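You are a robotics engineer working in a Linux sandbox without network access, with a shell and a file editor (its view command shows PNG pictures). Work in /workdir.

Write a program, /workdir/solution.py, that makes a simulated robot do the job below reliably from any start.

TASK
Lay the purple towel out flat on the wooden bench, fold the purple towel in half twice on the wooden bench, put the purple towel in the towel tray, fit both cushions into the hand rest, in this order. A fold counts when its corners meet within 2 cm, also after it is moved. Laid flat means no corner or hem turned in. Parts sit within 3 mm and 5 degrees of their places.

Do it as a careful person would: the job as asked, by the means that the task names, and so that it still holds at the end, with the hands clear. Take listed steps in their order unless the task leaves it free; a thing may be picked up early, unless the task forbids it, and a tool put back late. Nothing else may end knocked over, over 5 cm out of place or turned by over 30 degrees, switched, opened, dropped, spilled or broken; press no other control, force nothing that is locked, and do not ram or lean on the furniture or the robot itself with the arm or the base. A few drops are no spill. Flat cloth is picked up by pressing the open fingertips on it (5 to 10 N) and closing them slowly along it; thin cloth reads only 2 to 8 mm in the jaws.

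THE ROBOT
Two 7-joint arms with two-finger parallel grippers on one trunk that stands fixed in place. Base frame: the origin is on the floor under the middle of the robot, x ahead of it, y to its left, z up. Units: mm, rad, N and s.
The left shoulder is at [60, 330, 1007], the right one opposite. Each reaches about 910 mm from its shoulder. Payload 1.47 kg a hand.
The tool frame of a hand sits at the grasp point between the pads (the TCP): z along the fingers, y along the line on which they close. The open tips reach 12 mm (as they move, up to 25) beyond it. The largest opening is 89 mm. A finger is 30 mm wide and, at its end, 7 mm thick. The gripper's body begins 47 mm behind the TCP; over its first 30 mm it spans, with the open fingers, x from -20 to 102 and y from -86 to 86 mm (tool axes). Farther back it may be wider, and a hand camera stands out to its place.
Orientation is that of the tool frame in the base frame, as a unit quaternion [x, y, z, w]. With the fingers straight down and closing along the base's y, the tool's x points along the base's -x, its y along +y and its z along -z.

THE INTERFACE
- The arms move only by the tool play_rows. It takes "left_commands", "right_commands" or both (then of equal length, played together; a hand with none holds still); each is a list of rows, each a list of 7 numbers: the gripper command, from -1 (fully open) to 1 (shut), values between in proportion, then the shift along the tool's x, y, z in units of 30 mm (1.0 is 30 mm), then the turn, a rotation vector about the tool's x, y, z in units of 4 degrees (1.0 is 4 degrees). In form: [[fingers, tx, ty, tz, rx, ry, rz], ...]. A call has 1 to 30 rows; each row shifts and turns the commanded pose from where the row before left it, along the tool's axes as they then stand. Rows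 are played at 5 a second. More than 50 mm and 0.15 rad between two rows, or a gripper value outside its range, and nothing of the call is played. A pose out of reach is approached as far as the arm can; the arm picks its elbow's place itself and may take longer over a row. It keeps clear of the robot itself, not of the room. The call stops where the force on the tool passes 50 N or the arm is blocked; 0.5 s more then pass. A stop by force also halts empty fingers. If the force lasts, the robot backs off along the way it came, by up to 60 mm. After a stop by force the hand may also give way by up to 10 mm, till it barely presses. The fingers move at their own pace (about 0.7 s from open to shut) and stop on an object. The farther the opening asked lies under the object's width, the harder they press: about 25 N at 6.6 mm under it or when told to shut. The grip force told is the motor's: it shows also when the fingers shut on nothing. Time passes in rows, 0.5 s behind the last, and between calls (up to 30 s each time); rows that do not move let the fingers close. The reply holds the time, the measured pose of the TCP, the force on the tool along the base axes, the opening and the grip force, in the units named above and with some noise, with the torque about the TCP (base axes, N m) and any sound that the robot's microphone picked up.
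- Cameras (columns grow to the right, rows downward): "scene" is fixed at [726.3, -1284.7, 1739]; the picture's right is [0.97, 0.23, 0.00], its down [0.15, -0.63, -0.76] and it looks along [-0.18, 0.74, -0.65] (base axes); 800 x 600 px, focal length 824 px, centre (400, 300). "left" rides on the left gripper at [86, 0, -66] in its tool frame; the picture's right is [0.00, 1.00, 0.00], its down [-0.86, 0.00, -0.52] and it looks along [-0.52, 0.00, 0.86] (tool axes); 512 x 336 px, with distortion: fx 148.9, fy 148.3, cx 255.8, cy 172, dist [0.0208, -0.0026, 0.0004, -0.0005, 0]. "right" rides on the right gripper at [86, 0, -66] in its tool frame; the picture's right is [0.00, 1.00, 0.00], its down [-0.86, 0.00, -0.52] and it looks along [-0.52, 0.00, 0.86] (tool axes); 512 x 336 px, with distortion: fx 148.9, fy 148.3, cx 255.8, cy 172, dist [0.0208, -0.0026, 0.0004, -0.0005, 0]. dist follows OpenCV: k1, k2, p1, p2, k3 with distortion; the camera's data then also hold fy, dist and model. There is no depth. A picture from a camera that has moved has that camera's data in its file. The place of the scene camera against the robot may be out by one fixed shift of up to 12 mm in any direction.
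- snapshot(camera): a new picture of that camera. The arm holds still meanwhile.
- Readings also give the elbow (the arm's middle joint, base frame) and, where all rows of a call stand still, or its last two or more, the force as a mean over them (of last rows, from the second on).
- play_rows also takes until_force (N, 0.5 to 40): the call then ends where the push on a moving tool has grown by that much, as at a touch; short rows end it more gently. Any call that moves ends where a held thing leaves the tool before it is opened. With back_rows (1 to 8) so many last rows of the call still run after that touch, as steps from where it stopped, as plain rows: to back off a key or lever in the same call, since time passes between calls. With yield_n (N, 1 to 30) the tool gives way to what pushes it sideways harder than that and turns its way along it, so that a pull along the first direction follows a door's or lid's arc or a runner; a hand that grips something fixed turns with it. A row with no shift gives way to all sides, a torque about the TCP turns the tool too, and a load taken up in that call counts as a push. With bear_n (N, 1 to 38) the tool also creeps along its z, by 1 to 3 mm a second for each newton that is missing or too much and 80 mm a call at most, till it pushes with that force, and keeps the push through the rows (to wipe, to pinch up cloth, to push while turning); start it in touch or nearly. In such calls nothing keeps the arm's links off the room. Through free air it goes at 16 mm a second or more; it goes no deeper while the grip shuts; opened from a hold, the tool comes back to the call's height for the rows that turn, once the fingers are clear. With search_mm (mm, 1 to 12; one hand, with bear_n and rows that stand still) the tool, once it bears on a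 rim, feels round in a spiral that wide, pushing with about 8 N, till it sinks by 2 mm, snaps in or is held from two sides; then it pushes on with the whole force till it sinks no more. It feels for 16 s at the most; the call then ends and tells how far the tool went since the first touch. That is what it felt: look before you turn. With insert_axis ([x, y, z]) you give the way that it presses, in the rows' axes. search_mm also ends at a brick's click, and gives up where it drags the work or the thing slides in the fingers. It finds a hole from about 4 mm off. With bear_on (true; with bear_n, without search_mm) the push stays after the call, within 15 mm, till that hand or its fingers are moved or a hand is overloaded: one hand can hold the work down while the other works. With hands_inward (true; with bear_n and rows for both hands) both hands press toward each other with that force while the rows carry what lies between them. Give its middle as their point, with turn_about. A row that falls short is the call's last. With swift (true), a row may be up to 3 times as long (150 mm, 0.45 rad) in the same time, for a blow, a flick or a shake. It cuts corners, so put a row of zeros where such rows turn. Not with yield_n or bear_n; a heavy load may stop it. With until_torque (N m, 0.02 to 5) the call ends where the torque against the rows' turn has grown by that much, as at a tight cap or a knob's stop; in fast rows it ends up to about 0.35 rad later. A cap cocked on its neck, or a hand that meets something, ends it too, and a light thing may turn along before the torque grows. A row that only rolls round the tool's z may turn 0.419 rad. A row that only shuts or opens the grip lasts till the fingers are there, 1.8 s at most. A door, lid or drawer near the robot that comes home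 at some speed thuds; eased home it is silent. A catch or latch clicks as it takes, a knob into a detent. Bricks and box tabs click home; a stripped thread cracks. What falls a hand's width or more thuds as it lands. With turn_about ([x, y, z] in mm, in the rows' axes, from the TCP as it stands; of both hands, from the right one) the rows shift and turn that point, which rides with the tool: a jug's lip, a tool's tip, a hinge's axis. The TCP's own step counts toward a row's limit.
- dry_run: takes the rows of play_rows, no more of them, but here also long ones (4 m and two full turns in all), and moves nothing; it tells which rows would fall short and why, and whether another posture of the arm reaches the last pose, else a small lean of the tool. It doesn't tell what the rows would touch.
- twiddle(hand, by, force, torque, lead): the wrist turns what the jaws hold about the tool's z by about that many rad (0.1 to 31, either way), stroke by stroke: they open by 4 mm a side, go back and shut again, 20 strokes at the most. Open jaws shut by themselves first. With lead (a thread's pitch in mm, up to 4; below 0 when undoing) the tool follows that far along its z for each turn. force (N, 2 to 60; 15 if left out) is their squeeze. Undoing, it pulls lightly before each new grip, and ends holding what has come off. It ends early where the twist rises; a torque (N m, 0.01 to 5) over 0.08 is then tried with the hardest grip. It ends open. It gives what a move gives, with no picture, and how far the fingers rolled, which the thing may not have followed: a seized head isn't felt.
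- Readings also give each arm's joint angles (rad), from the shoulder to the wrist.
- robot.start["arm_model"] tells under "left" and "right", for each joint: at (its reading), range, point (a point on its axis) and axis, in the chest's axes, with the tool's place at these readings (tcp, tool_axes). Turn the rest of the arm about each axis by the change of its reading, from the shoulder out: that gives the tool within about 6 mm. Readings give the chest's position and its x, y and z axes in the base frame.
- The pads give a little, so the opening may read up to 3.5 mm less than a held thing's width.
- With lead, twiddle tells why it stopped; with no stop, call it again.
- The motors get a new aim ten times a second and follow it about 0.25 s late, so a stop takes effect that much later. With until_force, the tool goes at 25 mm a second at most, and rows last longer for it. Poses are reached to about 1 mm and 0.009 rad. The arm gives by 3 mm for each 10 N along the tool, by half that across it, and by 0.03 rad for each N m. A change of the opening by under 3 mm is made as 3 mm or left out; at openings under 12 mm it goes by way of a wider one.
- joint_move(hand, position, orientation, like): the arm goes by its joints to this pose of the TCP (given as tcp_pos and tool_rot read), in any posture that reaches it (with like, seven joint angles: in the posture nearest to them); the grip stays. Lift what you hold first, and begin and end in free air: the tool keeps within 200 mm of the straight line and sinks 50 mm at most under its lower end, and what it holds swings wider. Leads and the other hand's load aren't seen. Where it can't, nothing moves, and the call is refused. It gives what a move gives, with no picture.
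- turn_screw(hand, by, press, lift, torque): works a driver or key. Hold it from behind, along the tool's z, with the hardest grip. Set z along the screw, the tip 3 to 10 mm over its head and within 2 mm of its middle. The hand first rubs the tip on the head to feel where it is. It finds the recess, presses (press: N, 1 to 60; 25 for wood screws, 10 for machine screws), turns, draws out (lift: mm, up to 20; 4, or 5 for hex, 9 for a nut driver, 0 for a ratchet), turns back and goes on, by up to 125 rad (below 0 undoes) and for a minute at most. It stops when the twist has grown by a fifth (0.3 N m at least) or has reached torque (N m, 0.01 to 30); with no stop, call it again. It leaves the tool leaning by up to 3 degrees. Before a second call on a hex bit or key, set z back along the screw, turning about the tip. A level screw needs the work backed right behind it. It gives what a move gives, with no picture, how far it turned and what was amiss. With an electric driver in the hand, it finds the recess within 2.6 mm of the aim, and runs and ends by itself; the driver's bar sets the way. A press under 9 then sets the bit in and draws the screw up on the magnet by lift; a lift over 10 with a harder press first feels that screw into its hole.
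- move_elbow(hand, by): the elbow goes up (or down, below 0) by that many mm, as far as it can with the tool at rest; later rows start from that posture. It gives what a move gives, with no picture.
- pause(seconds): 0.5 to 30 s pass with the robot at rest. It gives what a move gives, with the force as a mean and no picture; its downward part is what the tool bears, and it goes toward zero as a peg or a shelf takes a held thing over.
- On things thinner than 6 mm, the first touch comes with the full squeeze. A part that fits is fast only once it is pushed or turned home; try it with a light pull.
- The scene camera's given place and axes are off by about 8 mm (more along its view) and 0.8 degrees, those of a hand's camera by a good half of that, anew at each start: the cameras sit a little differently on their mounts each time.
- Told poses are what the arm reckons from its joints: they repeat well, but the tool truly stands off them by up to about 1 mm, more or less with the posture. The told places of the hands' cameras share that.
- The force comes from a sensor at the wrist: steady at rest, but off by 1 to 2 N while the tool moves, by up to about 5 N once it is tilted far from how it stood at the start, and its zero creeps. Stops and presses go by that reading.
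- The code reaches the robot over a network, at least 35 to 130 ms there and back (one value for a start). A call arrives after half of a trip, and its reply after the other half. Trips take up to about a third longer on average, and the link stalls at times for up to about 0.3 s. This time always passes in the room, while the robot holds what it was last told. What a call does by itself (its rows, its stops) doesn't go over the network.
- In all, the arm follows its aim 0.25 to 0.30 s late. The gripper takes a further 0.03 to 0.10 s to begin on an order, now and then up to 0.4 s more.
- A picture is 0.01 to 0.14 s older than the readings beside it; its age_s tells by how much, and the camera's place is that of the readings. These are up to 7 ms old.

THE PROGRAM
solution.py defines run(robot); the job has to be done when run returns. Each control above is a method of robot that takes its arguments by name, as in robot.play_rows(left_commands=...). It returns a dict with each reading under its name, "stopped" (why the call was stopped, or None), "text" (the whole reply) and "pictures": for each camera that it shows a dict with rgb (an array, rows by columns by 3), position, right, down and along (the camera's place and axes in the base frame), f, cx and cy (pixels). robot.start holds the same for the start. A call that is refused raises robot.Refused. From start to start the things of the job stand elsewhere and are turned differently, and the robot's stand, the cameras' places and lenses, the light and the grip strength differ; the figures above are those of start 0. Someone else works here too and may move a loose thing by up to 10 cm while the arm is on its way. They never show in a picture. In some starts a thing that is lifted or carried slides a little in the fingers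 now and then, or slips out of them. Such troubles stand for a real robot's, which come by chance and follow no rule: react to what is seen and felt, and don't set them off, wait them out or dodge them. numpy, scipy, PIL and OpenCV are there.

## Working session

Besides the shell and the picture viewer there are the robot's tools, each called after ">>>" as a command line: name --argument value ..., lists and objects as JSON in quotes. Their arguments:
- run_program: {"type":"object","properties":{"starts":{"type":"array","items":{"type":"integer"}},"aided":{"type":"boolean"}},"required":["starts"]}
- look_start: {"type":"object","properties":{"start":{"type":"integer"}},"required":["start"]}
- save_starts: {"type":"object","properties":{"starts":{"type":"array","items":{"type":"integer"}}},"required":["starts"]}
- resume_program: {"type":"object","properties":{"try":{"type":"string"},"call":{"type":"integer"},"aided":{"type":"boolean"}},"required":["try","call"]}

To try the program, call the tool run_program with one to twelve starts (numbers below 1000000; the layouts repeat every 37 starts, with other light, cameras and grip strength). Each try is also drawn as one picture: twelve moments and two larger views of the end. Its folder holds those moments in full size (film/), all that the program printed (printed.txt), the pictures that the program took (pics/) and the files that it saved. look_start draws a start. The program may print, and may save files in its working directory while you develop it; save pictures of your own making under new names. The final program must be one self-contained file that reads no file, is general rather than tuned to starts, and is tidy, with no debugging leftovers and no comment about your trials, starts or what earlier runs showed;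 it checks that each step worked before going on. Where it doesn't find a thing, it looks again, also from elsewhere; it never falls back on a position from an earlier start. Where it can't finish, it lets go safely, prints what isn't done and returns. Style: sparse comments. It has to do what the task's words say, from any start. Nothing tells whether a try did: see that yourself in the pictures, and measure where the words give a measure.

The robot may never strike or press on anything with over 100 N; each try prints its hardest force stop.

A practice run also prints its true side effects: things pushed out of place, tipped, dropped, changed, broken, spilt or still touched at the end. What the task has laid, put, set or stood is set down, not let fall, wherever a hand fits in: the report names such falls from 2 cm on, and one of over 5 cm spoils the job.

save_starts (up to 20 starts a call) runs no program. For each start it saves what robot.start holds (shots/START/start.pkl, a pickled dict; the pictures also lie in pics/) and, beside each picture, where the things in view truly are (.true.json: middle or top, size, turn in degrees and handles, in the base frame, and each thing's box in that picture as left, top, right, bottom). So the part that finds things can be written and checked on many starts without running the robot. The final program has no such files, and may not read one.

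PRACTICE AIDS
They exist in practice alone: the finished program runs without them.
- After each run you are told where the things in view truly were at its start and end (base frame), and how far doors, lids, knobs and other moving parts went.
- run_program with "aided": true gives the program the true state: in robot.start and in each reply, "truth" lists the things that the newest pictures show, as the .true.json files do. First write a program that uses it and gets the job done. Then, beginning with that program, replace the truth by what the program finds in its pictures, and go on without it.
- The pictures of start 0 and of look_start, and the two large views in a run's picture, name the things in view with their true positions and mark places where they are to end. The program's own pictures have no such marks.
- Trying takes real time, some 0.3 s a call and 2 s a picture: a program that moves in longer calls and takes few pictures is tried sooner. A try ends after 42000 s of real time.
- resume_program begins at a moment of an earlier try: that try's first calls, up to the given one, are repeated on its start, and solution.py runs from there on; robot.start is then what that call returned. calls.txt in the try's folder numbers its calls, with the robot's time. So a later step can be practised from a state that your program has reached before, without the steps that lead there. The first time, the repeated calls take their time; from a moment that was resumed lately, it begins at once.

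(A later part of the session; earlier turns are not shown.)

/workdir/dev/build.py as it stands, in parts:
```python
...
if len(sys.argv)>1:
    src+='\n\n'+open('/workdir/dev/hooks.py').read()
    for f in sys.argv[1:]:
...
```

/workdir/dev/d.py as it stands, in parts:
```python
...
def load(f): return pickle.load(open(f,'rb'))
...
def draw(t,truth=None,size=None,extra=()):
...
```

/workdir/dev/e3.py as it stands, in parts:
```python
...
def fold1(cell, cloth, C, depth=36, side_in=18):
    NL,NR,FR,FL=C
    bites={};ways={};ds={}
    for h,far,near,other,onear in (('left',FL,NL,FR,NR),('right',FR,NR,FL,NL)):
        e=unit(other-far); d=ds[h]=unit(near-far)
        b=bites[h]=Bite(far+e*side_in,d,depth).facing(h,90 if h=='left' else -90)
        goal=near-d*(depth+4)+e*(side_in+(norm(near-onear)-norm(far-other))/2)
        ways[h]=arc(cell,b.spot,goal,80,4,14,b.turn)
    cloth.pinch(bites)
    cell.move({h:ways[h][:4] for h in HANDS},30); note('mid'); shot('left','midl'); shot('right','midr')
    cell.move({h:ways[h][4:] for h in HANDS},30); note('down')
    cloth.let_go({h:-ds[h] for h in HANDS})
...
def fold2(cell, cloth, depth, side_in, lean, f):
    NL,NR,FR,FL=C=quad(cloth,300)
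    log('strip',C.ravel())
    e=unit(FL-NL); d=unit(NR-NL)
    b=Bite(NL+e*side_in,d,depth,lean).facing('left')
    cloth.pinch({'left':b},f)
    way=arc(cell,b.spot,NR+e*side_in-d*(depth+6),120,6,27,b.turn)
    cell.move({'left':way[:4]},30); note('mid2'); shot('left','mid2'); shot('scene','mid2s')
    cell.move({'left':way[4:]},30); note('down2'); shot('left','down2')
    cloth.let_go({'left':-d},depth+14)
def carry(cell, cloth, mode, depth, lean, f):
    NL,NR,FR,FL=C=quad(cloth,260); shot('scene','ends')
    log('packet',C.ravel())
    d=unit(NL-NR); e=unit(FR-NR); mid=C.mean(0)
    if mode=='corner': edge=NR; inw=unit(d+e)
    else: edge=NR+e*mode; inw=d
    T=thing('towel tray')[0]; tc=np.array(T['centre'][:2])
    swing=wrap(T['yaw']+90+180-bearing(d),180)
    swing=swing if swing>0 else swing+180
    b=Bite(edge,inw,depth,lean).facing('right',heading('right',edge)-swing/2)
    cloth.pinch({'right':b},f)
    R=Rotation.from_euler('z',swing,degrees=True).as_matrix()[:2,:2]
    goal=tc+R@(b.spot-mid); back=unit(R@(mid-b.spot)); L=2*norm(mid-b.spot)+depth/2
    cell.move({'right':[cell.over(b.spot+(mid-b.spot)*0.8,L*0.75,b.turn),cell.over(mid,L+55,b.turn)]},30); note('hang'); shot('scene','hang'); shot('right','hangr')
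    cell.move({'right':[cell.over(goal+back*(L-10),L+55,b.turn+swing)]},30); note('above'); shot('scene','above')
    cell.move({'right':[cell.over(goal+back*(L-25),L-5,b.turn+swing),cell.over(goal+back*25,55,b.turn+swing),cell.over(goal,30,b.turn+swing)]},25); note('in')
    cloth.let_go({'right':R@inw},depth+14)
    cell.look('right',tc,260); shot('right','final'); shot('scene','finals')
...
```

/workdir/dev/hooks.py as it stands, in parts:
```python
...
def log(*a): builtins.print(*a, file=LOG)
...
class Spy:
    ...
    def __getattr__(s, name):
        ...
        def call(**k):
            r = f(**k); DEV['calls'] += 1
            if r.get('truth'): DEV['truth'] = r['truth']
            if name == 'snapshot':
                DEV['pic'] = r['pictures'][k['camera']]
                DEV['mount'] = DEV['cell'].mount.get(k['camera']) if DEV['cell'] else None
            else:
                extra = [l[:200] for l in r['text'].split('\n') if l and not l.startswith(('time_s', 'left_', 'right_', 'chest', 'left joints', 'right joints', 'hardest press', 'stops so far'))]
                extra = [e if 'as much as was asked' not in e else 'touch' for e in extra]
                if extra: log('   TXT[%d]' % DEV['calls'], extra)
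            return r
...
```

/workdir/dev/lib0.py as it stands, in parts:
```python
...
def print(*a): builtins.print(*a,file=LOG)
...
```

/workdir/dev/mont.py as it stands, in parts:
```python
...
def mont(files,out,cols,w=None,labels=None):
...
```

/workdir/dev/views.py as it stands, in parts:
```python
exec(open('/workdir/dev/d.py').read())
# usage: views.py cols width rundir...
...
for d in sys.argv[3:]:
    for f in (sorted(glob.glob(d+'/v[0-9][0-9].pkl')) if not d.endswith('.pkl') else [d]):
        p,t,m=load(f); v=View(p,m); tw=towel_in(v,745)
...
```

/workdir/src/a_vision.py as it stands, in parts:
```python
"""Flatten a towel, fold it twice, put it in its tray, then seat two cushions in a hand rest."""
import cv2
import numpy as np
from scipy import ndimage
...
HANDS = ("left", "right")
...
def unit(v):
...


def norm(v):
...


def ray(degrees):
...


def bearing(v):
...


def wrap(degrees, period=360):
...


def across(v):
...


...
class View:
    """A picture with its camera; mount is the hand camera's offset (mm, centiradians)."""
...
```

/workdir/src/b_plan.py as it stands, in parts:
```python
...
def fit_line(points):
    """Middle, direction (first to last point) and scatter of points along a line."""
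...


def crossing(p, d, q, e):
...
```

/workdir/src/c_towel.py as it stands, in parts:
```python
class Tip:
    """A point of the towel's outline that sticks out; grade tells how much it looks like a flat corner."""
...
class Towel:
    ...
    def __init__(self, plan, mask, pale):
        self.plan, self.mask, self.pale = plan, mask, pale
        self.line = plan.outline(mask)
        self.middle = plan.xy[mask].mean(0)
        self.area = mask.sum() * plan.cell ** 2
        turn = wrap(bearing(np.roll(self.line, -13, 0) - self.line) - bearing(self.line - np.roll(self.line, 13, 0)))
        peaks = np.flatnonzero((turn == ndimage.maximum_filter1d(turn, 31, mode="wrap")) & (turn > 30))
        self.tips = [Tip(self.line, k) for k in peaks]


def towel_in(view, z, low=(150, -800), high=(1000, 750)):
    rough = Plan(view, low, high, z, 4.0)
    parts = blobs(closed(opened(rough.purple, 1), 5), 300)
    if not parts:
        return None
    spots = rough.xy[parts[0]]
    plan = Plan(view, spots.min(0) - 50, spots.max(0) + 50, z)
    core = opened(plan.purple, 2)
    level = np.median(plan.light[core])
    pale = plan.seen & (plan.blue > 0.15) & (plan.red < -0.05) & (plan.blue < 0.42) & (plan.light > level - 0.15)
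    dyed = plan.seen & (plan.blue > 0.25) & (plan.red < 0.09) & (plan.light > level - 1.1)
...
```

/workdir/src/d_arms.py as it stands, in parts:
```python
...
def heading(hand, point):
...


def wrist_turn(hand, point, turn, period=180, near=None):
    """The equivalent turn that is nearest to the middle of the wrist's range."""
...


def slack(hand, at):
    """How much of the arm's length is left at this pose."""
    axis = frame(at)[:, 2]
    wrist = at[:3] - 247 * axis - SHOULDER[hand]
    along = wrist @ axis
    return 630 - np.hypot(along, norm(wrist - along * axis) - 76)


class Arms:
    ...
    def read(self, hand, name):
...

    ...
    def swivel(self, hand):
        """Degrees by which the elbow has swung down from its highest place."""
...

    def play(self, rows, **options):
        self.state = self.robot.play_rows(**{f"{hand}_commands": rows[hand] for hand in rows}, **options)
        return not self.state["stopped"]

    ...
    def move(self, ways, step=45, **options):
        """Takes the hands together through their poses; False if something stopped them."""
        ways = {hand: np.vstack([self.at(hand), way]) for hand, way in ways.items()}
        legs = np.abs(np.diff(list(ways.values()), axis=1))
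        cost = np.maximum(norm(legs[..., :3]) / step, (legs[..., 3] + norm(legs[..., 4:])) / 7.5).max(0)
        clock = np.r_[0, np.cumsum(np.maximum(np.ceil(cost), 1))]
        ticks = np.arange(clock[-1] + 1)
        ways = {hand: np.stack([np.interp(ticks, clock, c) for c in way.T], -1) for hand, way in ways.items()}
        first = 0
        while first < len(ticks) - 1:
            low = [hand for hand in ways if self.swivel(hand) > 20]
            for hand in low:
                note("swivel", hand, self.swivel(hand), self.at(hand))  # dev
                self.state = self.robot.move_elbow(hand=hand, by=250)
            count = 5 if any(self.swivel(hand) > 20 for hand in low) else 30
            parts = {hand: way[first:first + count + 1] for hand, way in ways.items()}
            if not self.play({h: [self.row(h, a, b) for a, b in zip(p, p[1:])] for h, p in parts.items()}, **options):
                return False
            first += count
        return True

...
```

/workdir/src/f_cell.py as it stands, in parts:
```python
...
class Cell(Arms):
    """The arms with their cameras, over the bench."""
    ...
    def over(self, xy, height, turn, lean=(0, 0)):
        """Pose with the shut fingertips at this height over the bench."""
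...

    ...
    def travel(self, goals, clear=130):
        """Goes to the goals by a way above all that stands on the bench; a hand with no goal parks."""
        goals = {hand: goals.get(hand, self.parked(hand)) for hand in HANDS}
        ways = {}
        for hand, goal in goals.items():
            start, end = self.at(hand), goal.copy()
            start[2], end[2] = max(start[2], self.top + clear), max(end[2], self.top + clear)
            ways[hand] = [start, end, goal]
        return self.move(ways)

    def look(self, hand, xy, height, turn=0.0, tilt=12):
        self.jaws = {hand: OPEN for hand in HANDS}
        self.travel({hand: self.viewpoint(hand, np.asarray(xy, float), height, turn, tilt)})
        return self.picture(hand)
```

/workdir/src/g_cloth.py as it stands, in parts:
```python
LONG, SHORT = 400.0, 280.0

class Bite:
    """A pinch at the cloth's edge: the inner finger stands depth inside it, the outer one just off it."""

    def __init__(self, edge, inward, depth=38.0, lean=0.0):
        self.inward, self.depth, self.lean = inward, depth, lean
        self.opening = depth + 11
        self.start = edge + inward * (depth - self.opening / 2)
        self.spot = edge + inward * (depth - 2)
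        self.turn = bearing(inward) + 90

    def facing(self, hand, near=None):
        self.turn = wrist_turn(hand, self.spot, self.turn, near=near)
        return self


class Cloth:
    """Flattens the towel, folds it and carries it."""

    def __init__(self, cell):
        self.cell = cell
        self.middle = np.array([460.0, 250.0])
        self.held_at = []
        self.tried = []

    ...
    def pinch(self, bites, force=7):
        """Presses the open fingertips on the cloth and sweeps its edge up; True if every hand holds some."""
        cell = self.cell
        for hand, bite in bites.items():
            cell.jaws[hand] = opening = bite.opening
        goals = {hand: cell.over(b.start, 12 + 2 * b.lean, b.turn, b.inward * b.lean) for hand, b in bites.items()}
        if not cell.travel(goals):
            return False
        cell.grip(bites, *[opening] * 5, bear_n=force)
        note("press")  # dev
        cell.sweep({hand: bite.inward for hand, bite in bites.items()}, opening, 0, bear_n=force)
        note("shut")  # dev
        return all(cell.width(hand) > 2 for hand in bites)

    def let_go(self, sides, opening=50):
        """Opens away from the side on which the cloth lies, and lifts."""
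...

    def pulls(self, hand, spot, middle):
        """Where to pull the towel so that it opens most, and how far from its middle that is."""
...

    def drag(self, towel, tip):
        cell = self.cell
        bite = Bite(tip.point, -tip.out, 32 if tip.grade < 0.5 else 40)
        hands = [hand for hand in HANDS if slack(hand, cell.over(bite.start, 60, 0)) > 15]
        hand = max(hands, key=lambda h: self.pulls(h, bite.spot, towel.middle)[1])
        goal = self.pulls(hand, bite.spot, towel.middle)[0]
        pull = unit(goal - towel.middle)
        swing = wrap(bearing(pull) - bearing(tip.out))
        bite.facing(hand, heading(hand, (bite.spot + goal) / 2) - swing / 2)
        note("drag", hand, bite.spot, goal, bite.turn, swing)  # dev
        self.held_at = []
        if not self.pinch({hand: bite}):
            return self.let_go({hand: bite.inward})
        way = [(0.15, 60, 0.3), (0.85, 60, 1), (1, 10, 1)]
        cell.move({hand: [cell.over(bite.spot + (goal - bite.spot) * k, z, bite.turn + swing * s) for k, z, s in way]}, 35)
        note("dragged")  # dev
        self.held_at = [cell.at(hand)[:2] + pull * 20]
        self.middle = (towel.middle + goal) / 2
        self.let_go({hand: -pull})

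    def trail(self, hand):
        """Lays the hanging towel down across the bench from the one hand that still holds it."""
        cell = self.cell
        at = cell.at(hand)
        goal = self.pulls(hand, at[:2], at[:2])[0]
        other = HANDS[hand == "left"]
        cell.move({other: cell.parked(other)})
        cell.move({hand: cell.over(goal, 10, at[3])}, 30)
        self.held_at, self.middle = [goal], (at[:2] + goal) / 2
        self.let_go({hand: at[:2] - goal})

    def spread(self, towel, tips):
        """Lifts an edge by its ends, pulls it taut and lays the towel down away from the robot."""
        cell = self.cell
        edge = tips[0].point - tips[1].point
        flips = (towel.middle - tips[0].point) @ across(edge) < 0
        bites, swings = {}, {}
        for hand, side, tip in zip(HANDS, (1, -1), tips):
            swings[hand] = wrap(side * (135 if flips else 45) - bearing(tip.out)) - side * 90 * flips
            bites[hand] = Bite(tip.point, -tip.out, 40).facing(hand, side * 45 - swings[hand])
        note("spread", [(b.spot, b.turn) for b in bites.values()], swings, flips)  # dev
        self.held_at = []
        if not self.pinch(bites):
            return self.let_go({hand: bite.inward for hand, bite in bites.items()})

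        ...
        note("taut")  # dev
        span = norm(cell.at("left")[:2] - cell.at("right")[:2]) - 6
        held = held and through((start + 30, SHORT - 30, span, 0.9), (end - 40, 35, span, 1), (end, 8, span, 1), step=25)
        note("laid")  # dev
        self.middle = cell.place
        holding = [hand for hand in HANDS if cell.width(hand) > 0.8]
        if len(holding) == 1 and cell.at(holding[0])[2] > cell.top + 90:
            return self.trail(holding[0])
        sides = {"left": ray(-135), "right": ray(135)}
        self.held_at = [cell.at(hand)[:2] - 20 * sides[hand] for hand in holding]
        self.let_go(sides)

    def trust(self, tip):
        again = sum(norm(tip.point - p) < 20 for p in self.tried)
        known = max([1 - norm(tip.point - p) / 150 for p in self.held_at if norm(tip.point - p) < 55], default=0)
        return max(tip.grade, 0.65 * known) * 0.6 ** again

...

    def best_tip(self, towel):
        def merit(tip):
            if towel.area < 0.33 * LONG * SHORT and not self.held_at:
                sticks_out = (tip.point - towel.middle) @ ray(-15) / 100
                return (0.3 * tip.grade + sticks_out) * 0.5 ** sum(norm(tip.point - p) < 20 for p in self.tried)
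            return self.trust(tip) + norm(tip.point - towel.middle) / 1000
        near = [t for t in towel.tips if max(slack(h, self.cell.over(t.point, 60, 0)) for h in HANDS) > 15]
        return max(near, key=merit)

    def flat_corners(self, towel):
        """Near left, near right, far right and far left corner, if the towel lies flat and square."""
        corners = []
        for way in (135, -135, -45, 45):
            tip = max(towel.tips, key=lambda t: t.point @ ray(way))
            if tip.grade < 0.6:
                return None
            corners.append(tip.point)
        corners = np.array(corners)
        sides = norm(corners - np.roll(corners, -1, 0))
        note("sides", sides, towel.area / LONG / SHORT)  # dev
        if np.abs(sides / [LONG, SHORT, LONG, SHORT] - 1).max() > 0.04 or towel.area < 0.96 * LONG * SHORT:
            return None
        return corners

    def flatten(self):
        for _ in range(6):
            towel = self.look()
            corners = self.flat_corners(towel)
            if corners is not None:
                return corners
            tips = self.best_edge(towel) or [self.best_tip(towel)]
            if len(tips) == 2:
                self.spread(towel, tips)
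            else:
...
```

View /workdir/view/a.png

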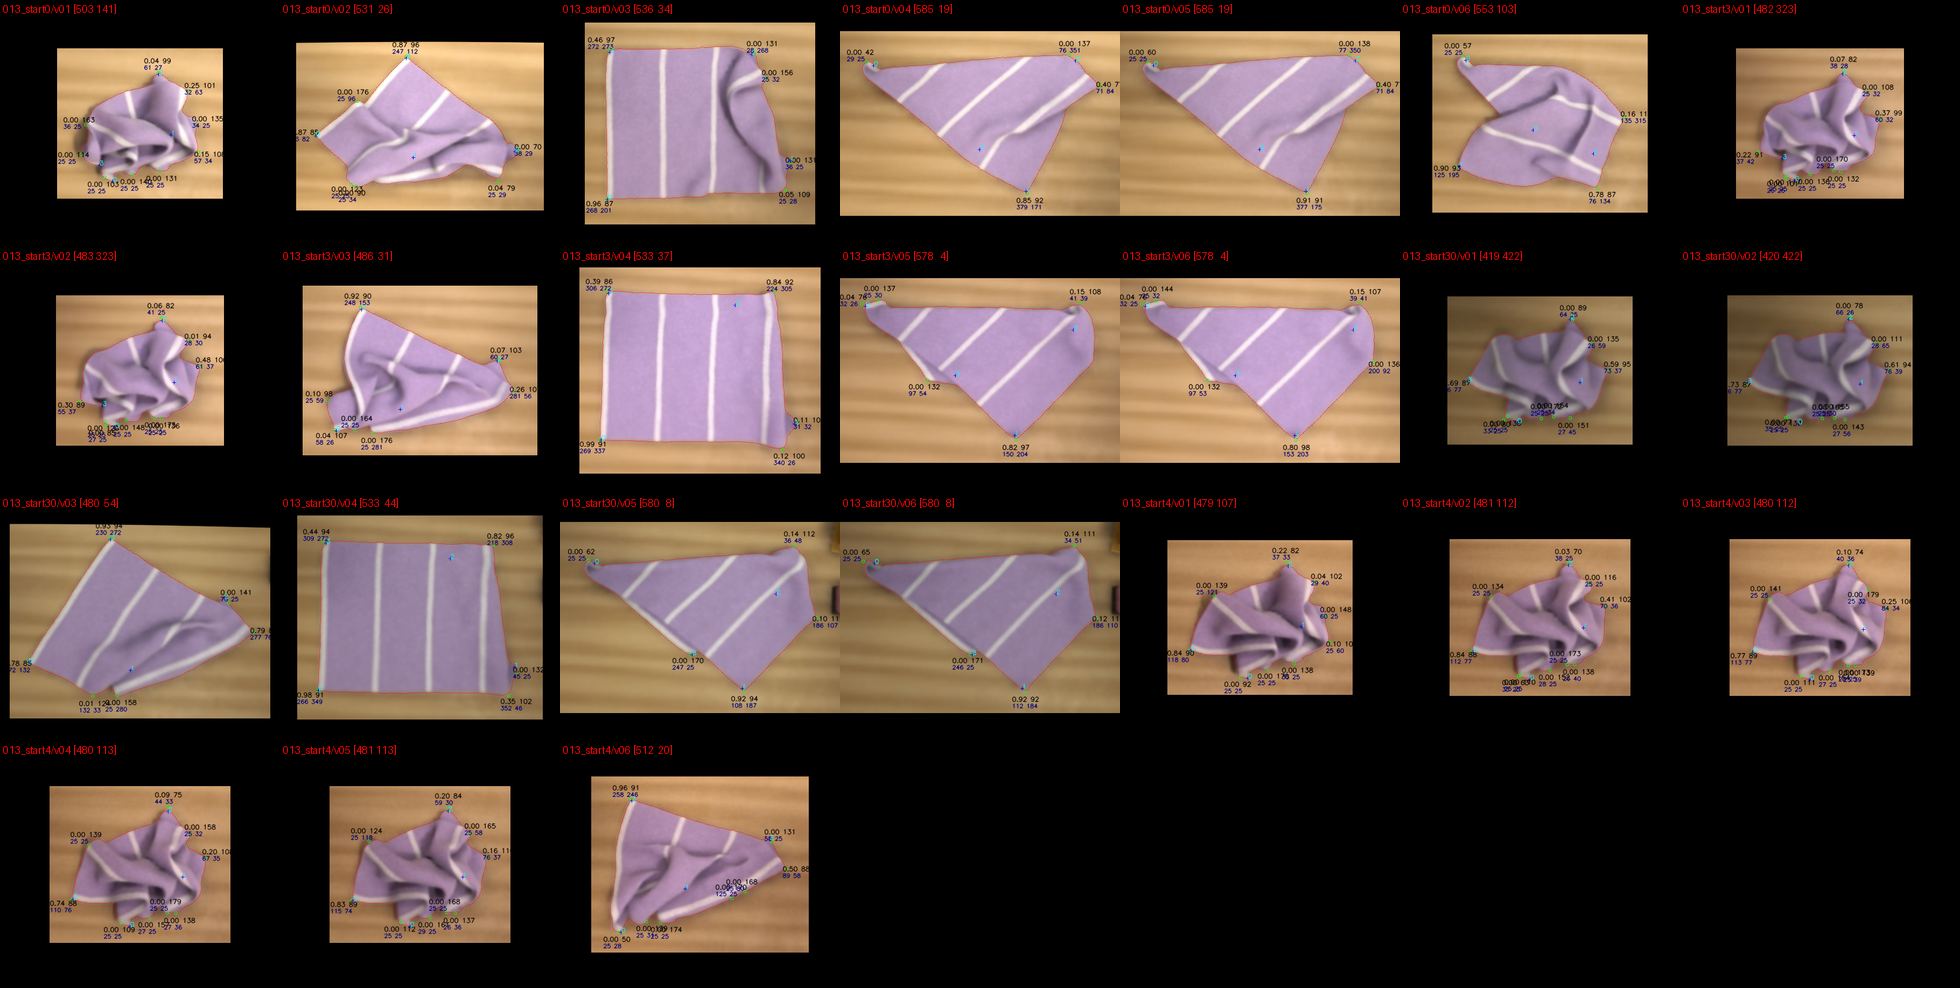

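```bash
cd /workdir && python3 - <<'EOF'
s=open('src/d_arms.py').read()
s=s.replace("self.swivel(hand) > 20","self.swivel(hand) > 30")
s=s.replace('''    def play(self, rows''','''    def raise_elbow(self, hand):
        """Brings the arm back into its upright plane; for free air only."""
        if self.swivel(hand) > 12:
            note("raise", hand, round(self.swivel(hand)))  # dev
            a, b, c, d, _, f, g = self.read(hand, "joint angles")
            try:
                self.state = self.robot.joint_move(
                    hand=hand, position=self.read(hand, "tcp_pos").tolist(),
                    orientation=self.read(hand, "tool_rot").tolist(), like=[a + c * np.cos(b), b, 0, d, 0, f, g])
            except self.robot.Refused:
                self.state = self.robot.move_elbow(hand=hand, by=250)
            note("raised", hand, round(self.swivel(hand)))  # dev

    def play(self, rows''')
s=s.replace('''def slack(hand, at):''','''def wrist_turns(grips):
    """Half turns to add to each hand's (point, turn) stations, to spare the wrists and keep the cameras apart."""
    def strain(extra):
        ways = [[(np.asarray(p), t + e) for p, t in way] for way, e in zip(grips.values(), extra)]
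        worst = [max(abs(t - heading(hand, p)) for p, t in way) for hand, way in zip(grips, ways)]
        cost = sum(w + 10 * max(w - 125, 0) for w in worst)
        for (p, t), (q, u) in zip(*ways) if len(ways) == 2 else ():
            cost += 3 * max(150 - norm(p + 90 * ray(t) - q - 90 * ray(u)), 0)
        return cost
    return dict(zip(grips, min(product(range(-540, 541, 180), repeat=len(grips)), key=strain)))


def slack(hand, at):''')
open('src/d_arms.py','w').write(s)
s=open('src/a_vision.py').read()
s=s.replace('import cv2\n','from itertools import product\n\nimport cv2\n',1)
open('src/a_vision.py','w').write(s)
s=open('src/f_cell.py').read()
old=s[s.index("        ways = {}\n"):s.index("    def look(")]
new='''        rise, across_to = {}, {}
        for hand, goal in goals.items():
            rise[hand], across_to[hand] = self.at(hand), goal.copy()
            for at in (rise[hand], across_to[hand]):
                at[2] = max(at[2], self.top + clear)
        if max(rise[hand][2] - self.at(hand)[2] for hand in HANDS) > 10:
            self.move(rise)
        for hand in HANDS:
            self.raise_elbow(hand)
        return self.move({hand: [across_to[hand], goal] for hand, goal in goals.items()})

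'''
s=s.replace(old,new)
open('src/f_cell.py','w').write(s)

s=open('src/c_towel.py').read()
s=s.replace('''        self.tips = [Tip(self.line, k) for k in peaks]
''','''        self.tips = [Tip(self.line, k) for k in peaks]

    def quad(self):
        """Near left, near right, far right and far left corner, and how far the outline strays from that figure."""
        line = self.line
        ends = [np.argmax(line @ ray(way)) for way in (135, -135, -45, 45)]
        sides = [line[(a + np.arange((b - a) % len(line))) % len(line)] for a, b in zip(ends, np.roll(ends, -1))]
        if min(len(side) for side in sides) < 70:
            return line[ends], np.inf
        corners = np.array([crossing(*fit_line(sides[k - 1][-90:-8])[:2], *fit_line(sides[k][8:90])[:2]) for k in range(4)])
        bows = [np.abs((side - a) @ across(unit(b - a))).max() for side, a, b in zip(sides, corners, np.roll(corners, -1, 0))]
        return corners, max(0.6 * max(bows), max(norm(line - corner).min() for corner in corners))
''')
open('src/c_towel.py','w').write(s)

s=open('src/g_cloth.py').read()
old=s[s.index("class Bite:"):s.index("class Cloth:")]
new='''class Bite:
    """A pinch at the cloth's edge: the inner finger stands depth inside it, the outer one just off it."""

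    def __init__(self, edge, inward, depth=38.0, lean=0.0):
        self.still, self.lean = inward, inward * lean
        self.opening = depth + 11
        self.start = edge + inward * (depth - self.opening / 2)
        self.spot = edge + inward * (depth - 2)
        self.turn = bearing(inward) + 90

    @classmethod
    def at_tip(cls, tip, astride):
        """A narrow tip is better taken from both sides."""
        bite = cls(tip.point, -tip.out, 38)
        if astride:
            bite.start = bite.spot = tip.point - 16 * tip.out
            bite.still, bite.turn = np.zeros(2), bite.turn - 90
        return bite


'''
s=s.replace(old,new)
s=s.replace("12 + 2 * b.lean, b.turn, b.inward * b.lean)","12 + 2 * norm(b.lean), b.turn, b.lean)")
s=s.replace("{hand: bite.inward for hand, bite in bites.items()}","{hand: bite.still for hand, bite in bites.items()}")
old=s[s.index("    def drag(self"):s.index("    def trail(")]
new='''    def bite(self, tip):
        again = sum(norm(tip.point - p) < 20 for p in self.tried)
        return Bite.at_tip(tip, (tip.grade < 0.3 and tip.angle < 100) != (again % 2 == 1))

    def drag(self, towel, tip):
        cell, bite = self.cell, self.bite(tip)
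        hands = [hand for hand in HANDS if slack(hand, cell.over(tip.point, 60, 0)) > 15]
        hand = max(hands, key=lambda h: self.pulls(h, bite.spot, towel.middle)[1])
        goal = self.pulls(hand, bite.spot, towel.middle)[0]
        pull = unit(goal - towel.middle)
        swing = wrap(bearing(pull) - bearing(tip.out))
        bite.turn += wrist_turns({hand: [(bite.spot, bite.turn), (goal, bite.turn + swing)]})[hand]
        note("drag", hand, bite.spot, goal, round(bite.turn), round(swing), bite.still.any())  # dev
        self.held_at = []
        if not self.pinch({hand: bite}):
            return self.let_go({hand: bite.still})
        way = [(0.15, 60, 0.3), (0.85, 60, 1), (1, 10, 1)]
        cell.move({hand: [cell.over(bite.spot + (goal - bite.spot) * k, z, bite.turn + swing * s) for k, z, s in way]}, 35)
        note("dragged")  # dev
        self.held_at = [cell.at(hand)[:2] + pull * 20]
        self.middle = (towel.middle + goal) / 2
        self.let_go({hand: -pull * norm(bite.still)})

'''
s=s.replace(old,new)
old=s[s.index("        bites, swings = {}, {}"):s.index("        self.held_at = []\n        if not self.pinch(bites)")]
new='''        bites, swings, stations = {}, {}, {}
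        for hand, side, tip in zip(HANDS, (1, -1), tips):
            swings[hand] = wrap(side * (135 if flips else 45) - bearing(tip.out)) + side * 90 * flips
            bite = bites[hand] = self.bite(tip)
            stations[hand] = [(bite.spot, bite.turn), (cell.place + (0, side * 140), bite.turn + swings[hand])]
        for hand, extra in wrist_turns(stations).items():
            bites[hand].turn += extra
        note("spread", [(b.spot, round(b.turn), round(swings[h]), b.still.any()) for h, b in bites.items()], flips)  # dev
'''
s=s.replace(old,new)
s=s.replace('''        sides = {"left": ray(-135), "right": ray(135)}
        self.held_at = [cell.at(hand)[:2] - 20 * sides[hand] for hand in holding]
        self.let_go(sides)''','''        inward = {"left": ray(-135), "right": ray(135)}
        self.held_at = [cell.at(hand)[:2] - 25 * inward[hand] for hand in holding]
        self.let_go({hand: inward[hand] * norm(bites[hand].still) for hand in HANDS})''')
old=s[s.index("    def trust(self"):s.index("    def best_tip(")]
new='''    def just_held(self, tip):
        return max([1 - norm(tip.point - p) / 150 for p in self.held_at if norm(tip.point - p) < 55], default=0)

    def trust(self, tip, least=0):
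        again = sum(norm(tip.point - p) < 20 for p in self.tried)
        return max(tip.grade, 0.65 * self.just_held(tip), least) * 0.75 ** again

    def best_edge(self, towel):
        """The two tips that most likely end one long hem, the left hand's first."""
        best, choice = 0.25, None
        for a, b in product(towel.tips, repeat=2):
            edge = a.point - b.point
            if edge[1] < 190 or norm(edge) < 250:
                continue
            if min(slack(h, self.cell.over(t.point - 15 * t.out, 60, 0)) for h, t in zip(HANDS, (a, b))) < 15:
                continue
            hem = any(t.grade > 0.6 and way @ unit(to) > 0.96 and run > norm(edge) - 35
                      for t, to in ((a, -edge), (b, edge)) for way, run in zip(t.hems, t.runs))
            if hem and norm(edge) < SHORT + 12 and min(a.grade, b.grade) > 0.35:
                continue
            askew = min(np.abs(across(t.hems) @ unit(edge)).min() for t in (a, b))
            score = self.trust(a, 0.55 * hem) * self.trust(b, 0.55 * hem) * (1 - 0.7 * min(askew, 0.7))
            score *= 0.5 if self.just_held(a) and self.just_held(b) else 1
            if score > best:
                best, choice = score, (a, b)
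        return choice

'''
s=s.replace(old,new)
old=s[s.index('        """Near left, near right'):s.index("    def flatten(")]
new='''        """The corners, if the towel lies flat with its long sides across the robot's front."""
        corners, flaw = towel.quad()
        sides = norm(corners - np.roll(corners, -1, 0))
        note("sides", sides, round(flaw, 1))  # dev
        square = np.abs(sides / [LONG, SHORT, LONG, SHORT] - 1).max() < 0.04
        return corners if flaw < 6 and square and towel.area > 0.96 * LONG * SHORT else None

'''
s=s.replace(old,new)
open('src/g_cloth.py','w').write(s)

s=open('dev/e3.py').read()
s=s.replace("Bite(far+e*side_in,d,depth).facing(h,90 if h=='left' else -90)","Bite(far+e*side_in,d,depth); b.turn=wrist_turn(h,b.spot,b.turn,near=90 if h=='left' else -90)")
s=s.replace("Bite(NL+e*side_in,d,depth,lean).facing('left')","Bite(NL+e*side_in,d,depth,lean); b.turn=wrist_turn('left',b.spot,b.turn)")
s=s.replace("Bite(edge,inw,depth,lean).facing('right',heading('right',edge)-swing/2)","Bite(edge,inw,depth,lean); b.turn+=wrist_turns({'right':[(b.spot,b.turn),(tc,b.turn+swing)]})['right']")
open('dev/e3.py','w').write(s)
s=open('dev/hooks.py').read()
s=s.replace("if extra: log('   TXT","extra = [e for e in extra if name != 'move_elbow' or 'out of reach' not in e]\n                if extra: log('   TXT")
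open('dev/hooks.py','w').write(s)
EOF
cat > dev/decide.py <<'EOF'
exec(open('/workdir/dev/d.py').read())
np.set_printoptions(precision=0, suppress=True, linewidth=200, legacy='1.25')
class Stop(Exception): pass
def note(tag,*a):
    if a: print('    ',tag,*[str(x).replace('array','') for x in a])
cell=Cell.__new__(Cell); cell.top=740.; cell.place=np.array([540.,50])
ims=[];labs=[]
for d in sys.argv[1:]:
  for f in (sorted(glob.glob(d+'/v[0-9][0-9].pkl')) if not d.endswith('.pkl') else [d]):
    p,t,m=load(f); tw=towel_in(View(p,m),745)
    c=Cloth(cell)
    def pinch(b,*a): raise Stop
    c.pinch=pinch
    print(f[5:])
    tips=[]
    if c.flat_corners(tw) is not None: print('    FLAT')
    else:
        tips=c.best_edge(tw) or [c.best_tip(tw)]
        try: c.spread(tw,tips) if len(tips)==2 else c.drag(tw,tips[0])
        except Stop: pass
    im=draw(tw,t,extra=[x.point for x in tips]); k=Image.new('RGB',(520,460)); k.paste(im,((520-im.width)//2,(460-im.height)//2)); ims.append(k); labs.append(f[5:-4])
mont(ims,'/workdir/view/a.png',5,340,labs)
EOF
python3 dev/decide.py runs/013_start0/v0[234].pkl runs/013_start3/v0[145].pkl runs/013_start30/v0[34].pkl runs/011_start3/v0[234].pkl runs/011_start30/v04.pkl runs/008_start4/v0[34].pkl runs/008_start3/v02.pkl
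```

```text
013_start0/v02.pkl
     sides [263. 106. 330. 123.] 78.1
     spread [(([638.,  39.]), -87, 42, True), (([ 500., -151.]), -86, 41, False)] False
013_start0/v03.pkl
     sides [341. 274. 278. 279.] 13.7
     drag right [424. 163.] [ 500. -140.] 45 123 True
013_start0/v04.pkl
     sides [363. 257. 395.  30.] inf
     spread [(([657., 242.]), -141, 186, False), (([460., -35.]), 108, -63, True)] True
013_start3/v01.pkl
     sides [149. 157. 154. 136.] 25.2
     drag left [577. 282.] [ 482. -134.] 1 -91 False
013_start3/v04.pkl
     sides [355. 294. 313. 278.] 12.8
     spread [(([427., 185.]), -137, 92, True), (([ 416., -112.]), 117, -72, True)] True
013_start3/v05.pkl
     sides [213. 257. 462. 221.] 47.3
     drag left [454. -32.] [482. 234.] 91 -68 True
013_start30/v03.pkl
     sides [428.  66. 264. 279.] 49.9
     spread [(([612.,  93.]), -81, 36, True), (([ 476., -132.]), -4, 49, True)] False
013_start30/v04.pkl
     sides [370. 286. 315. 281.] 15.0
     spread [(([425., 192.]), -138, 93, True), (([ 422., -115.]), 123, -78, True)] True
011_start3/v02.pkl
     sides [362.  89. 322.  59.] inf
     spread [(([549., 194.]), 8, 127, True), (([ 531., -120.]), 118, -73, True)] True
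011_start3/v03.pkl
     sides [389. 279. 406.   7.] inf
     spread [(([681., 235.]), -109, 154, False), (([471., -43.]), 100, -55, True)] True
011_start3/v04.pkl
     sides [402. 276. 389. 271.] 4.0
    FLAT
011_start30/v04.pkl
     sides [400. 278. 396. 275.] 4.9
    FLAT
008_start4/v03.pkl
     sides [329.  29. 362. 187.] inf
     drag left [537. 188.] [ 482. -134.] -30 -157 True
008_start4/v04.pkl
     sides [301. 276.  17. 375.] inf
     drag left [ 428. -200.] [500. 240.] 63 -155 False
008_start3/v02.pkl
     sides [304.  54. 362. 205.] 39.3
     drag left [584. 182.] [ 482. -134.] -30 -167 True
```

```bash
cd /workdir; wc -l src/*.py dev/*.py; cat src/a_vision.py src/b_plan.py
```

```text
  155 src/a_vision.py
   77 src/b_plan.py
   71 src/c_towel.py
  148 src/d_arms.py
   54 src/f_cell.py
  207 src/g_cloth.py
   12 dev/build.py
   31 dev/d.py
   22 dev/decide.py
    8 dev/e1.py
   28 dev/e2.py
   59 dev/e3.py
   30 dev/e4.py
   30 dev/fing.py
   80 dev/fing2.py
   71 dev/hooks.py
  112 dev/lib0.py
   15 dev/mont.py
   10 dev/views.py
 1220 total
"""Flatten a towel, fold it twice, put it in its tray, then seat two cushions in a hand rest."""
from itertools import product

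import cv2
import numpy as np
from scipy import ndimage
from scipy.optimize import least_squares
from scipy.spatial.transform import Rotation

HANDS = ("left", "right")
SHOULDER = {"left": np.array([60.0, 330, 1007]), "right": np.array([60.0, -330, 1007])}
OPEN = 89.0
LENS = np.array([86.4, 0.0, -67.0])
LENS_AXES = np.array([[0, 1, 0], [-0.8558, 0, -0.5173], [-0.5173, 0, 0.8558]]).T
# Outline of one open finger in the tool frame: two ends, outward side, number of probes.
FINGER_EDGES = [
    ((15.07, -46.5, 11.5), (15.07, -50.0, 11.5), (0, 0, 1), 3),
    ((11.0, -44.53, 11.63), (-11.0, -44.53, 11.63), (0, 1, 0), 8),
    ((-14.21, -44.48, 8.0), (-14.21, -44.48, -20.0), (0, 1, 0), 8),
    ((16.03, -51.33, 10.0), (16.03, -51.33, -1.0), (0, -1, 0), 6),
    ((8.27, -58.14, -6.0), (8.27, -58.14, -17.0), (0, -1, 0), 6),
    ((8.53, -63.31, -32.98), (8.62, -71.05, -40.89), (0, -1, 1), 8),
]


def unit(v):
    v = np.asarray(v, float)
    return v / np.maximum(np.linalg.norm(v, axis=-1, keepdims=True), 1e-9)


def norm(v):
    return np.linalg.norm(v, axis=-1)


def ray(degrees):
    a = np.radians(degrees)
    return np.stack([np.cos(a), np.sin(a)], -1)


def bearing(v):
    v = np.asarray(v, float)
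    return np.degrees(np.arctan2(v[..., 1], v[..., 0]))


def wrap(degrees, period=360):
    return (degrees + period / 2) % period - period / 2


def across(v):
    v = np.asarray(v, float)
    return np.stack([-v[..., 1], v[..., 0]], -1)


def raised(xy, z):
    xy = np.asarray(xy, float)[..., :2]
    return np.concatenate([xy, np.broadcast_to(z, xy.shape[:-1])[..., None]], -1)


def disc(radius):
    return cv2.getStructuringElement(cv2.MORPH_ELLIPSE, (2 * radius + 1,) * 2)


def sample(image, uv):
    at = [uv[..., 1], uv[..., 0]]
    if image.ndim == 2:
        return ndimage.map_coordinates(image, at, order=1, mode="nearest")
    return np.stack([sample(image[..., k], uv) for k in range(image.shape[2])], -1)


class View:
    """A picture with its camera; mount is the hand camera's offset (mm, centiradians)."""

    def __init__(self, picture, mount=None):
        self.rgb = picture["rgb"].astype(np.float32)
        self.focal = np.array([picture["f"], picture.get("fy", picture["f"])])
        self.centre = np.array([picture["cx"], picture["cy"]])
        self.dist = np.array(picture.get("dist", np.zeros(5)), float)
        self.axes = np.array([picture[k] for k in ("right", "down", "along")], float).T
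        self.place = np.array(picture["position"], float)
        if mount is not None:
            self.place = self.place + self.axes @ mount[:3]
            self.axes = self.axes @ Rotation.from_rotvec(mount[3:] / 100).as_matrix()

    def project(self, points):
        q = (points - self.place) @ self.axes
        depth = np.maximum(q[..., 2], 1e-3)
        u, v = np.clip(q[..., 0] / depth, -2.5, 2.5), np.clip(q[..., 1] / depth, -2.5, 2.5)
        k1, k2, p1, p2, k3 = self.dist
        r = u * u + v * v
        gain = 1 + r * (k1 + r * (k2 + r * k3))
        bent = [u * gain + 2 * p1 * u * v + p2 * (r + 2 * u * u), v * gain + p1 * (r + 2 * v * v) + 2 * p2 * u * v]
        return np.stack(bent, -1) * self.focal + self.centre

    def to_plane(self, uv, z):
        q = ((np.asarray(uv, float) - self.centre) / self.focal).reshape(-1, 1, 2)
        q = cv2.undistortPoints(q, np.eye(3), self.dist).reshape(np.shape(uv))
        d = raised(q, 1.0) @ self.axes.T
        return (self.place + d * ((z - self.place[2]) / np.minimum(d[..., 2:], -1e-3)))[..., :2]

    def inside(self, uv, margin=1):
        h, w = self.rgb.shape[:2]
        return (uv >= margin).all(-1) & (uv[..., 0] < w - 1 - margin) & (uv[..., 1] < h - 1 - margin)


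def finger_probes():
    rows = []
    for a, b, out, count in FINGER_EDGES:
        for mirror in ((1, 1, 1), (1, -1, 1)):
            for p in np.linspace(a, b, count):
                rows.append(np.array([p, unit(np.subtract(b, a)), out]) * mirror)
    return np.moveaxis(np.array(rows), 1, 0)


def edge_normals(view, points, along, out):
    uv = view.project(points)
    n = unit(across(view.project(points + 0.1 * along) - uv))
    return uv, n * np.sign((n * (view.project(points + 0.1 * out) - uv)).sum(-1))[..., None]


def strongest_rise(image, uv, n, span):
    """Place and size of the steepest rise of image along each normal."""
    steps = np.arange(-span - 1, span + 1.01, 0.25)
    profile = sample(image, uv[:, None] + steps[:, None] * n[:, None])
    rise = profile[:, 8:] - profile[:, :-8]
    best = rise.argmax(1)
    j, i = np.clip(best, 2, rise.shape[1] - 3), np.arange(len(uv))
    a, b, c = rise[i, j - 2], rise[i, j], rise[i, j + 2]
    shift = steps[j + 4] + 0.5 * np.clip(0.5 * (a - c) / np.minimum(a - 2 * b + c, -1e-6), -1, 1)
    return uv + shift[:, None] * n, np.where(best == j, b, 0)


def calibrate(picture):
    """Mount offset of a hand camera from the outline of its open fingers, and how well it fits."""
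    own = dict(picture, position=LENS, right=LENS_AXES[:, 0], down=LENS_AXES[:, 1], along=LENS_AXES[:, 2])
    points, along, out = finger_probes()
    view = View(own)
    light = np.clip((cv2.GaussianBlur(view.rgb.max(2), (0, 0), 1.0) - 55) / 40, 0, 1)
    grey = cv2.GaussianBlur(view.rgb.mean(2), (0, 0), 0.7)
    _, n = edge_normals(view, points, along, out)
    side = np.arange(-10, 10.1, 1.25)
    shifts = np.stack(np.meshgrid(side, side, np.arange(-18, 18.1, 2)), -1).reshape(-1, 3)
    uv = view.project(points - (shifts @ LENS_AXES.T)[:, None])
    score = (sample(light, uv + 2.5 * n) - sample(light, uv - 2.5 * n)).mean(1)
    mount = np.r_[shifts[score.argmax()], 0, 0, 0]
    for span in (4, 3, 2):
        uv, n = edge_normals(View(own, mount), points, along, out)
        found, rise = strongest_rise(grey, uv, n, span)
        good = (rise > 15) & view.inside(uv, 3)

        def misfit(m):
            off = ((View(own, m).project(points) - found) * n).sum(1)
            return np.r_[off[good] / 0.25, m[:3] / 5, m[3:] / 0.5]

        mount = least_squares(misfit, mount, loss="soft_l1").x
    return mount, (np.abs(misfit(mount)[:-6]) < 2).sum() / len(points)


class Plan:
    """A view flattened onto a level plane. Rows run along x, columns along y."""

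    def __init__(self, view, low, high, z, cell=1.0):
        self.low, self.cell, self.z = np.array(low, float), cell, z
        axes = [np.arange(a, b, cell) for a, b in zip(low, high)]
        self.xy = np.stack(np.meshgrid(*axes, indexing="ij"), -1)
        uv = view.project(raised(self.xy, z)).astype(np.float32)
        self.seen = view.inside(uv)
        self.rgb = cv2.remap(cv2.GaussianBlur(view.rgb, (0, 0), 0.6), uv, None, cv2.INTER_LINEAR)
        log = np.log(self.rgb + 8)
        self.light = log[..., 1]
        tint = log[..., [2, 0]] - log[..., 1:2] - wood_tint(view)
        self.blue, self.red = tint[..., 0], tint[..., 1]
        lit = self.seen & (self.rgb.max(2) > 45)
        self.wood = lit & (np.abs(self.blue) < 0.11) & (np.abs(self.red) < 0.08)
        self.purple = lit & (self.blue > 0.42) & (self.red < 0.06) & (self.red > -0.16)
        self.pink = lit & (self.blue > 0.22) & (self.red > 0.09)
        self.grey = lit & (np.abs(self.blue - 0.29) < 0.12) & (self.red < -0.09)
        self.gold = lit & (self.blue < -0.11)

    def at(self, layer, xy):
        return sample(layer.astype(np.float32), ((np.asarray(xy) - self.low) / self.cell)[..., ::-1])

    def outline(self, mask):
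        """Anticlockwise outline of the largest blob, a point a millimetre."""
        found, _ = cv2.findContours(mask.astype(np.uint8), cv2.RETR_EXTERNAL, cv2.CHAIN_APPROX_NONE)
        line = max(found, key=cv2.contourArea)[:, 0, ::-1] * self.cell + self.low
        line = ndimage.gaussian_filter1d(line, 1.2, axis=0, mode="wrap")
        if cv2.contourArea(line.astype(np.float32), True) < 0:
            line = line[::-1]
        line = np.vstack([line, line[:1]])
        arc = np.r_[0, np.cumsum(norm(np.diff(line, axis=0)))]
        return np.stack([np.interp(np.arange(0, arc[-1], 1.0), arc, c) for c in line.T], -1)


def wood_tint(view):
    log = np.log(cv2.blur(view.rgb, (3, 3))[::3, ::3].reshape(-1, 3) + 8)
    tint = log[:, [2, 0]] - log[:, 1:2]
    mode = np.array([-0.34, 0.2])
    for radius in (0.18, 0.1, 0.06, 0.05):
        near = tint[(norm(tint - mode) < radius) & (log[:, 1] > 4)]
        if len(near) > 50:
            mode = np.median(near, 0)
    return mode


def blobs(mask, least):
    """Masks of the connected parts with at least so many cells, largest first."""
    count, labels, stats, _ = cv2.connectedComponentsWithStats(mask.astype(np.uint8))
    order = sorted(range(1, count), key=lambda k: -stats[k, cv2.CC_STAT_AREA])
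    return [labels == k for k in order if stats[k, cv2.CC_STAT_AREA] >= least]


def opened(mask, radius):
    return cv2.morphologyEx(mask.astype(np.uint8), cv2.MORPH_OPEN, disc(radius)) > 0


def closed(mask, radius):
    return cv2.morphologyEx(mask.astype(np.uint8), cv2.MORPH_CLOSE, disc(radius)) > 0


def grown(mask, radius):
    return cv2.dilate(mask.astype(np.uint8), disc(radius)) > 0


def fit_line(points):
    """Middle, direction (first to last point) and scatter of points along a line."""
    middle = points.mean(0)
    _, spread, axes = np.linalg.svd(points - middle, full_matrices=False)
    return middle, axes[0] * np.sign(axes[0] @ (points[-1] - points[0]) + 1e-9), spread[1] / len(points) ** 0.5


def crossing(p, d, q, e):
    return p + d * ((q - p) @ across(e)) / (d @ across(e))
```

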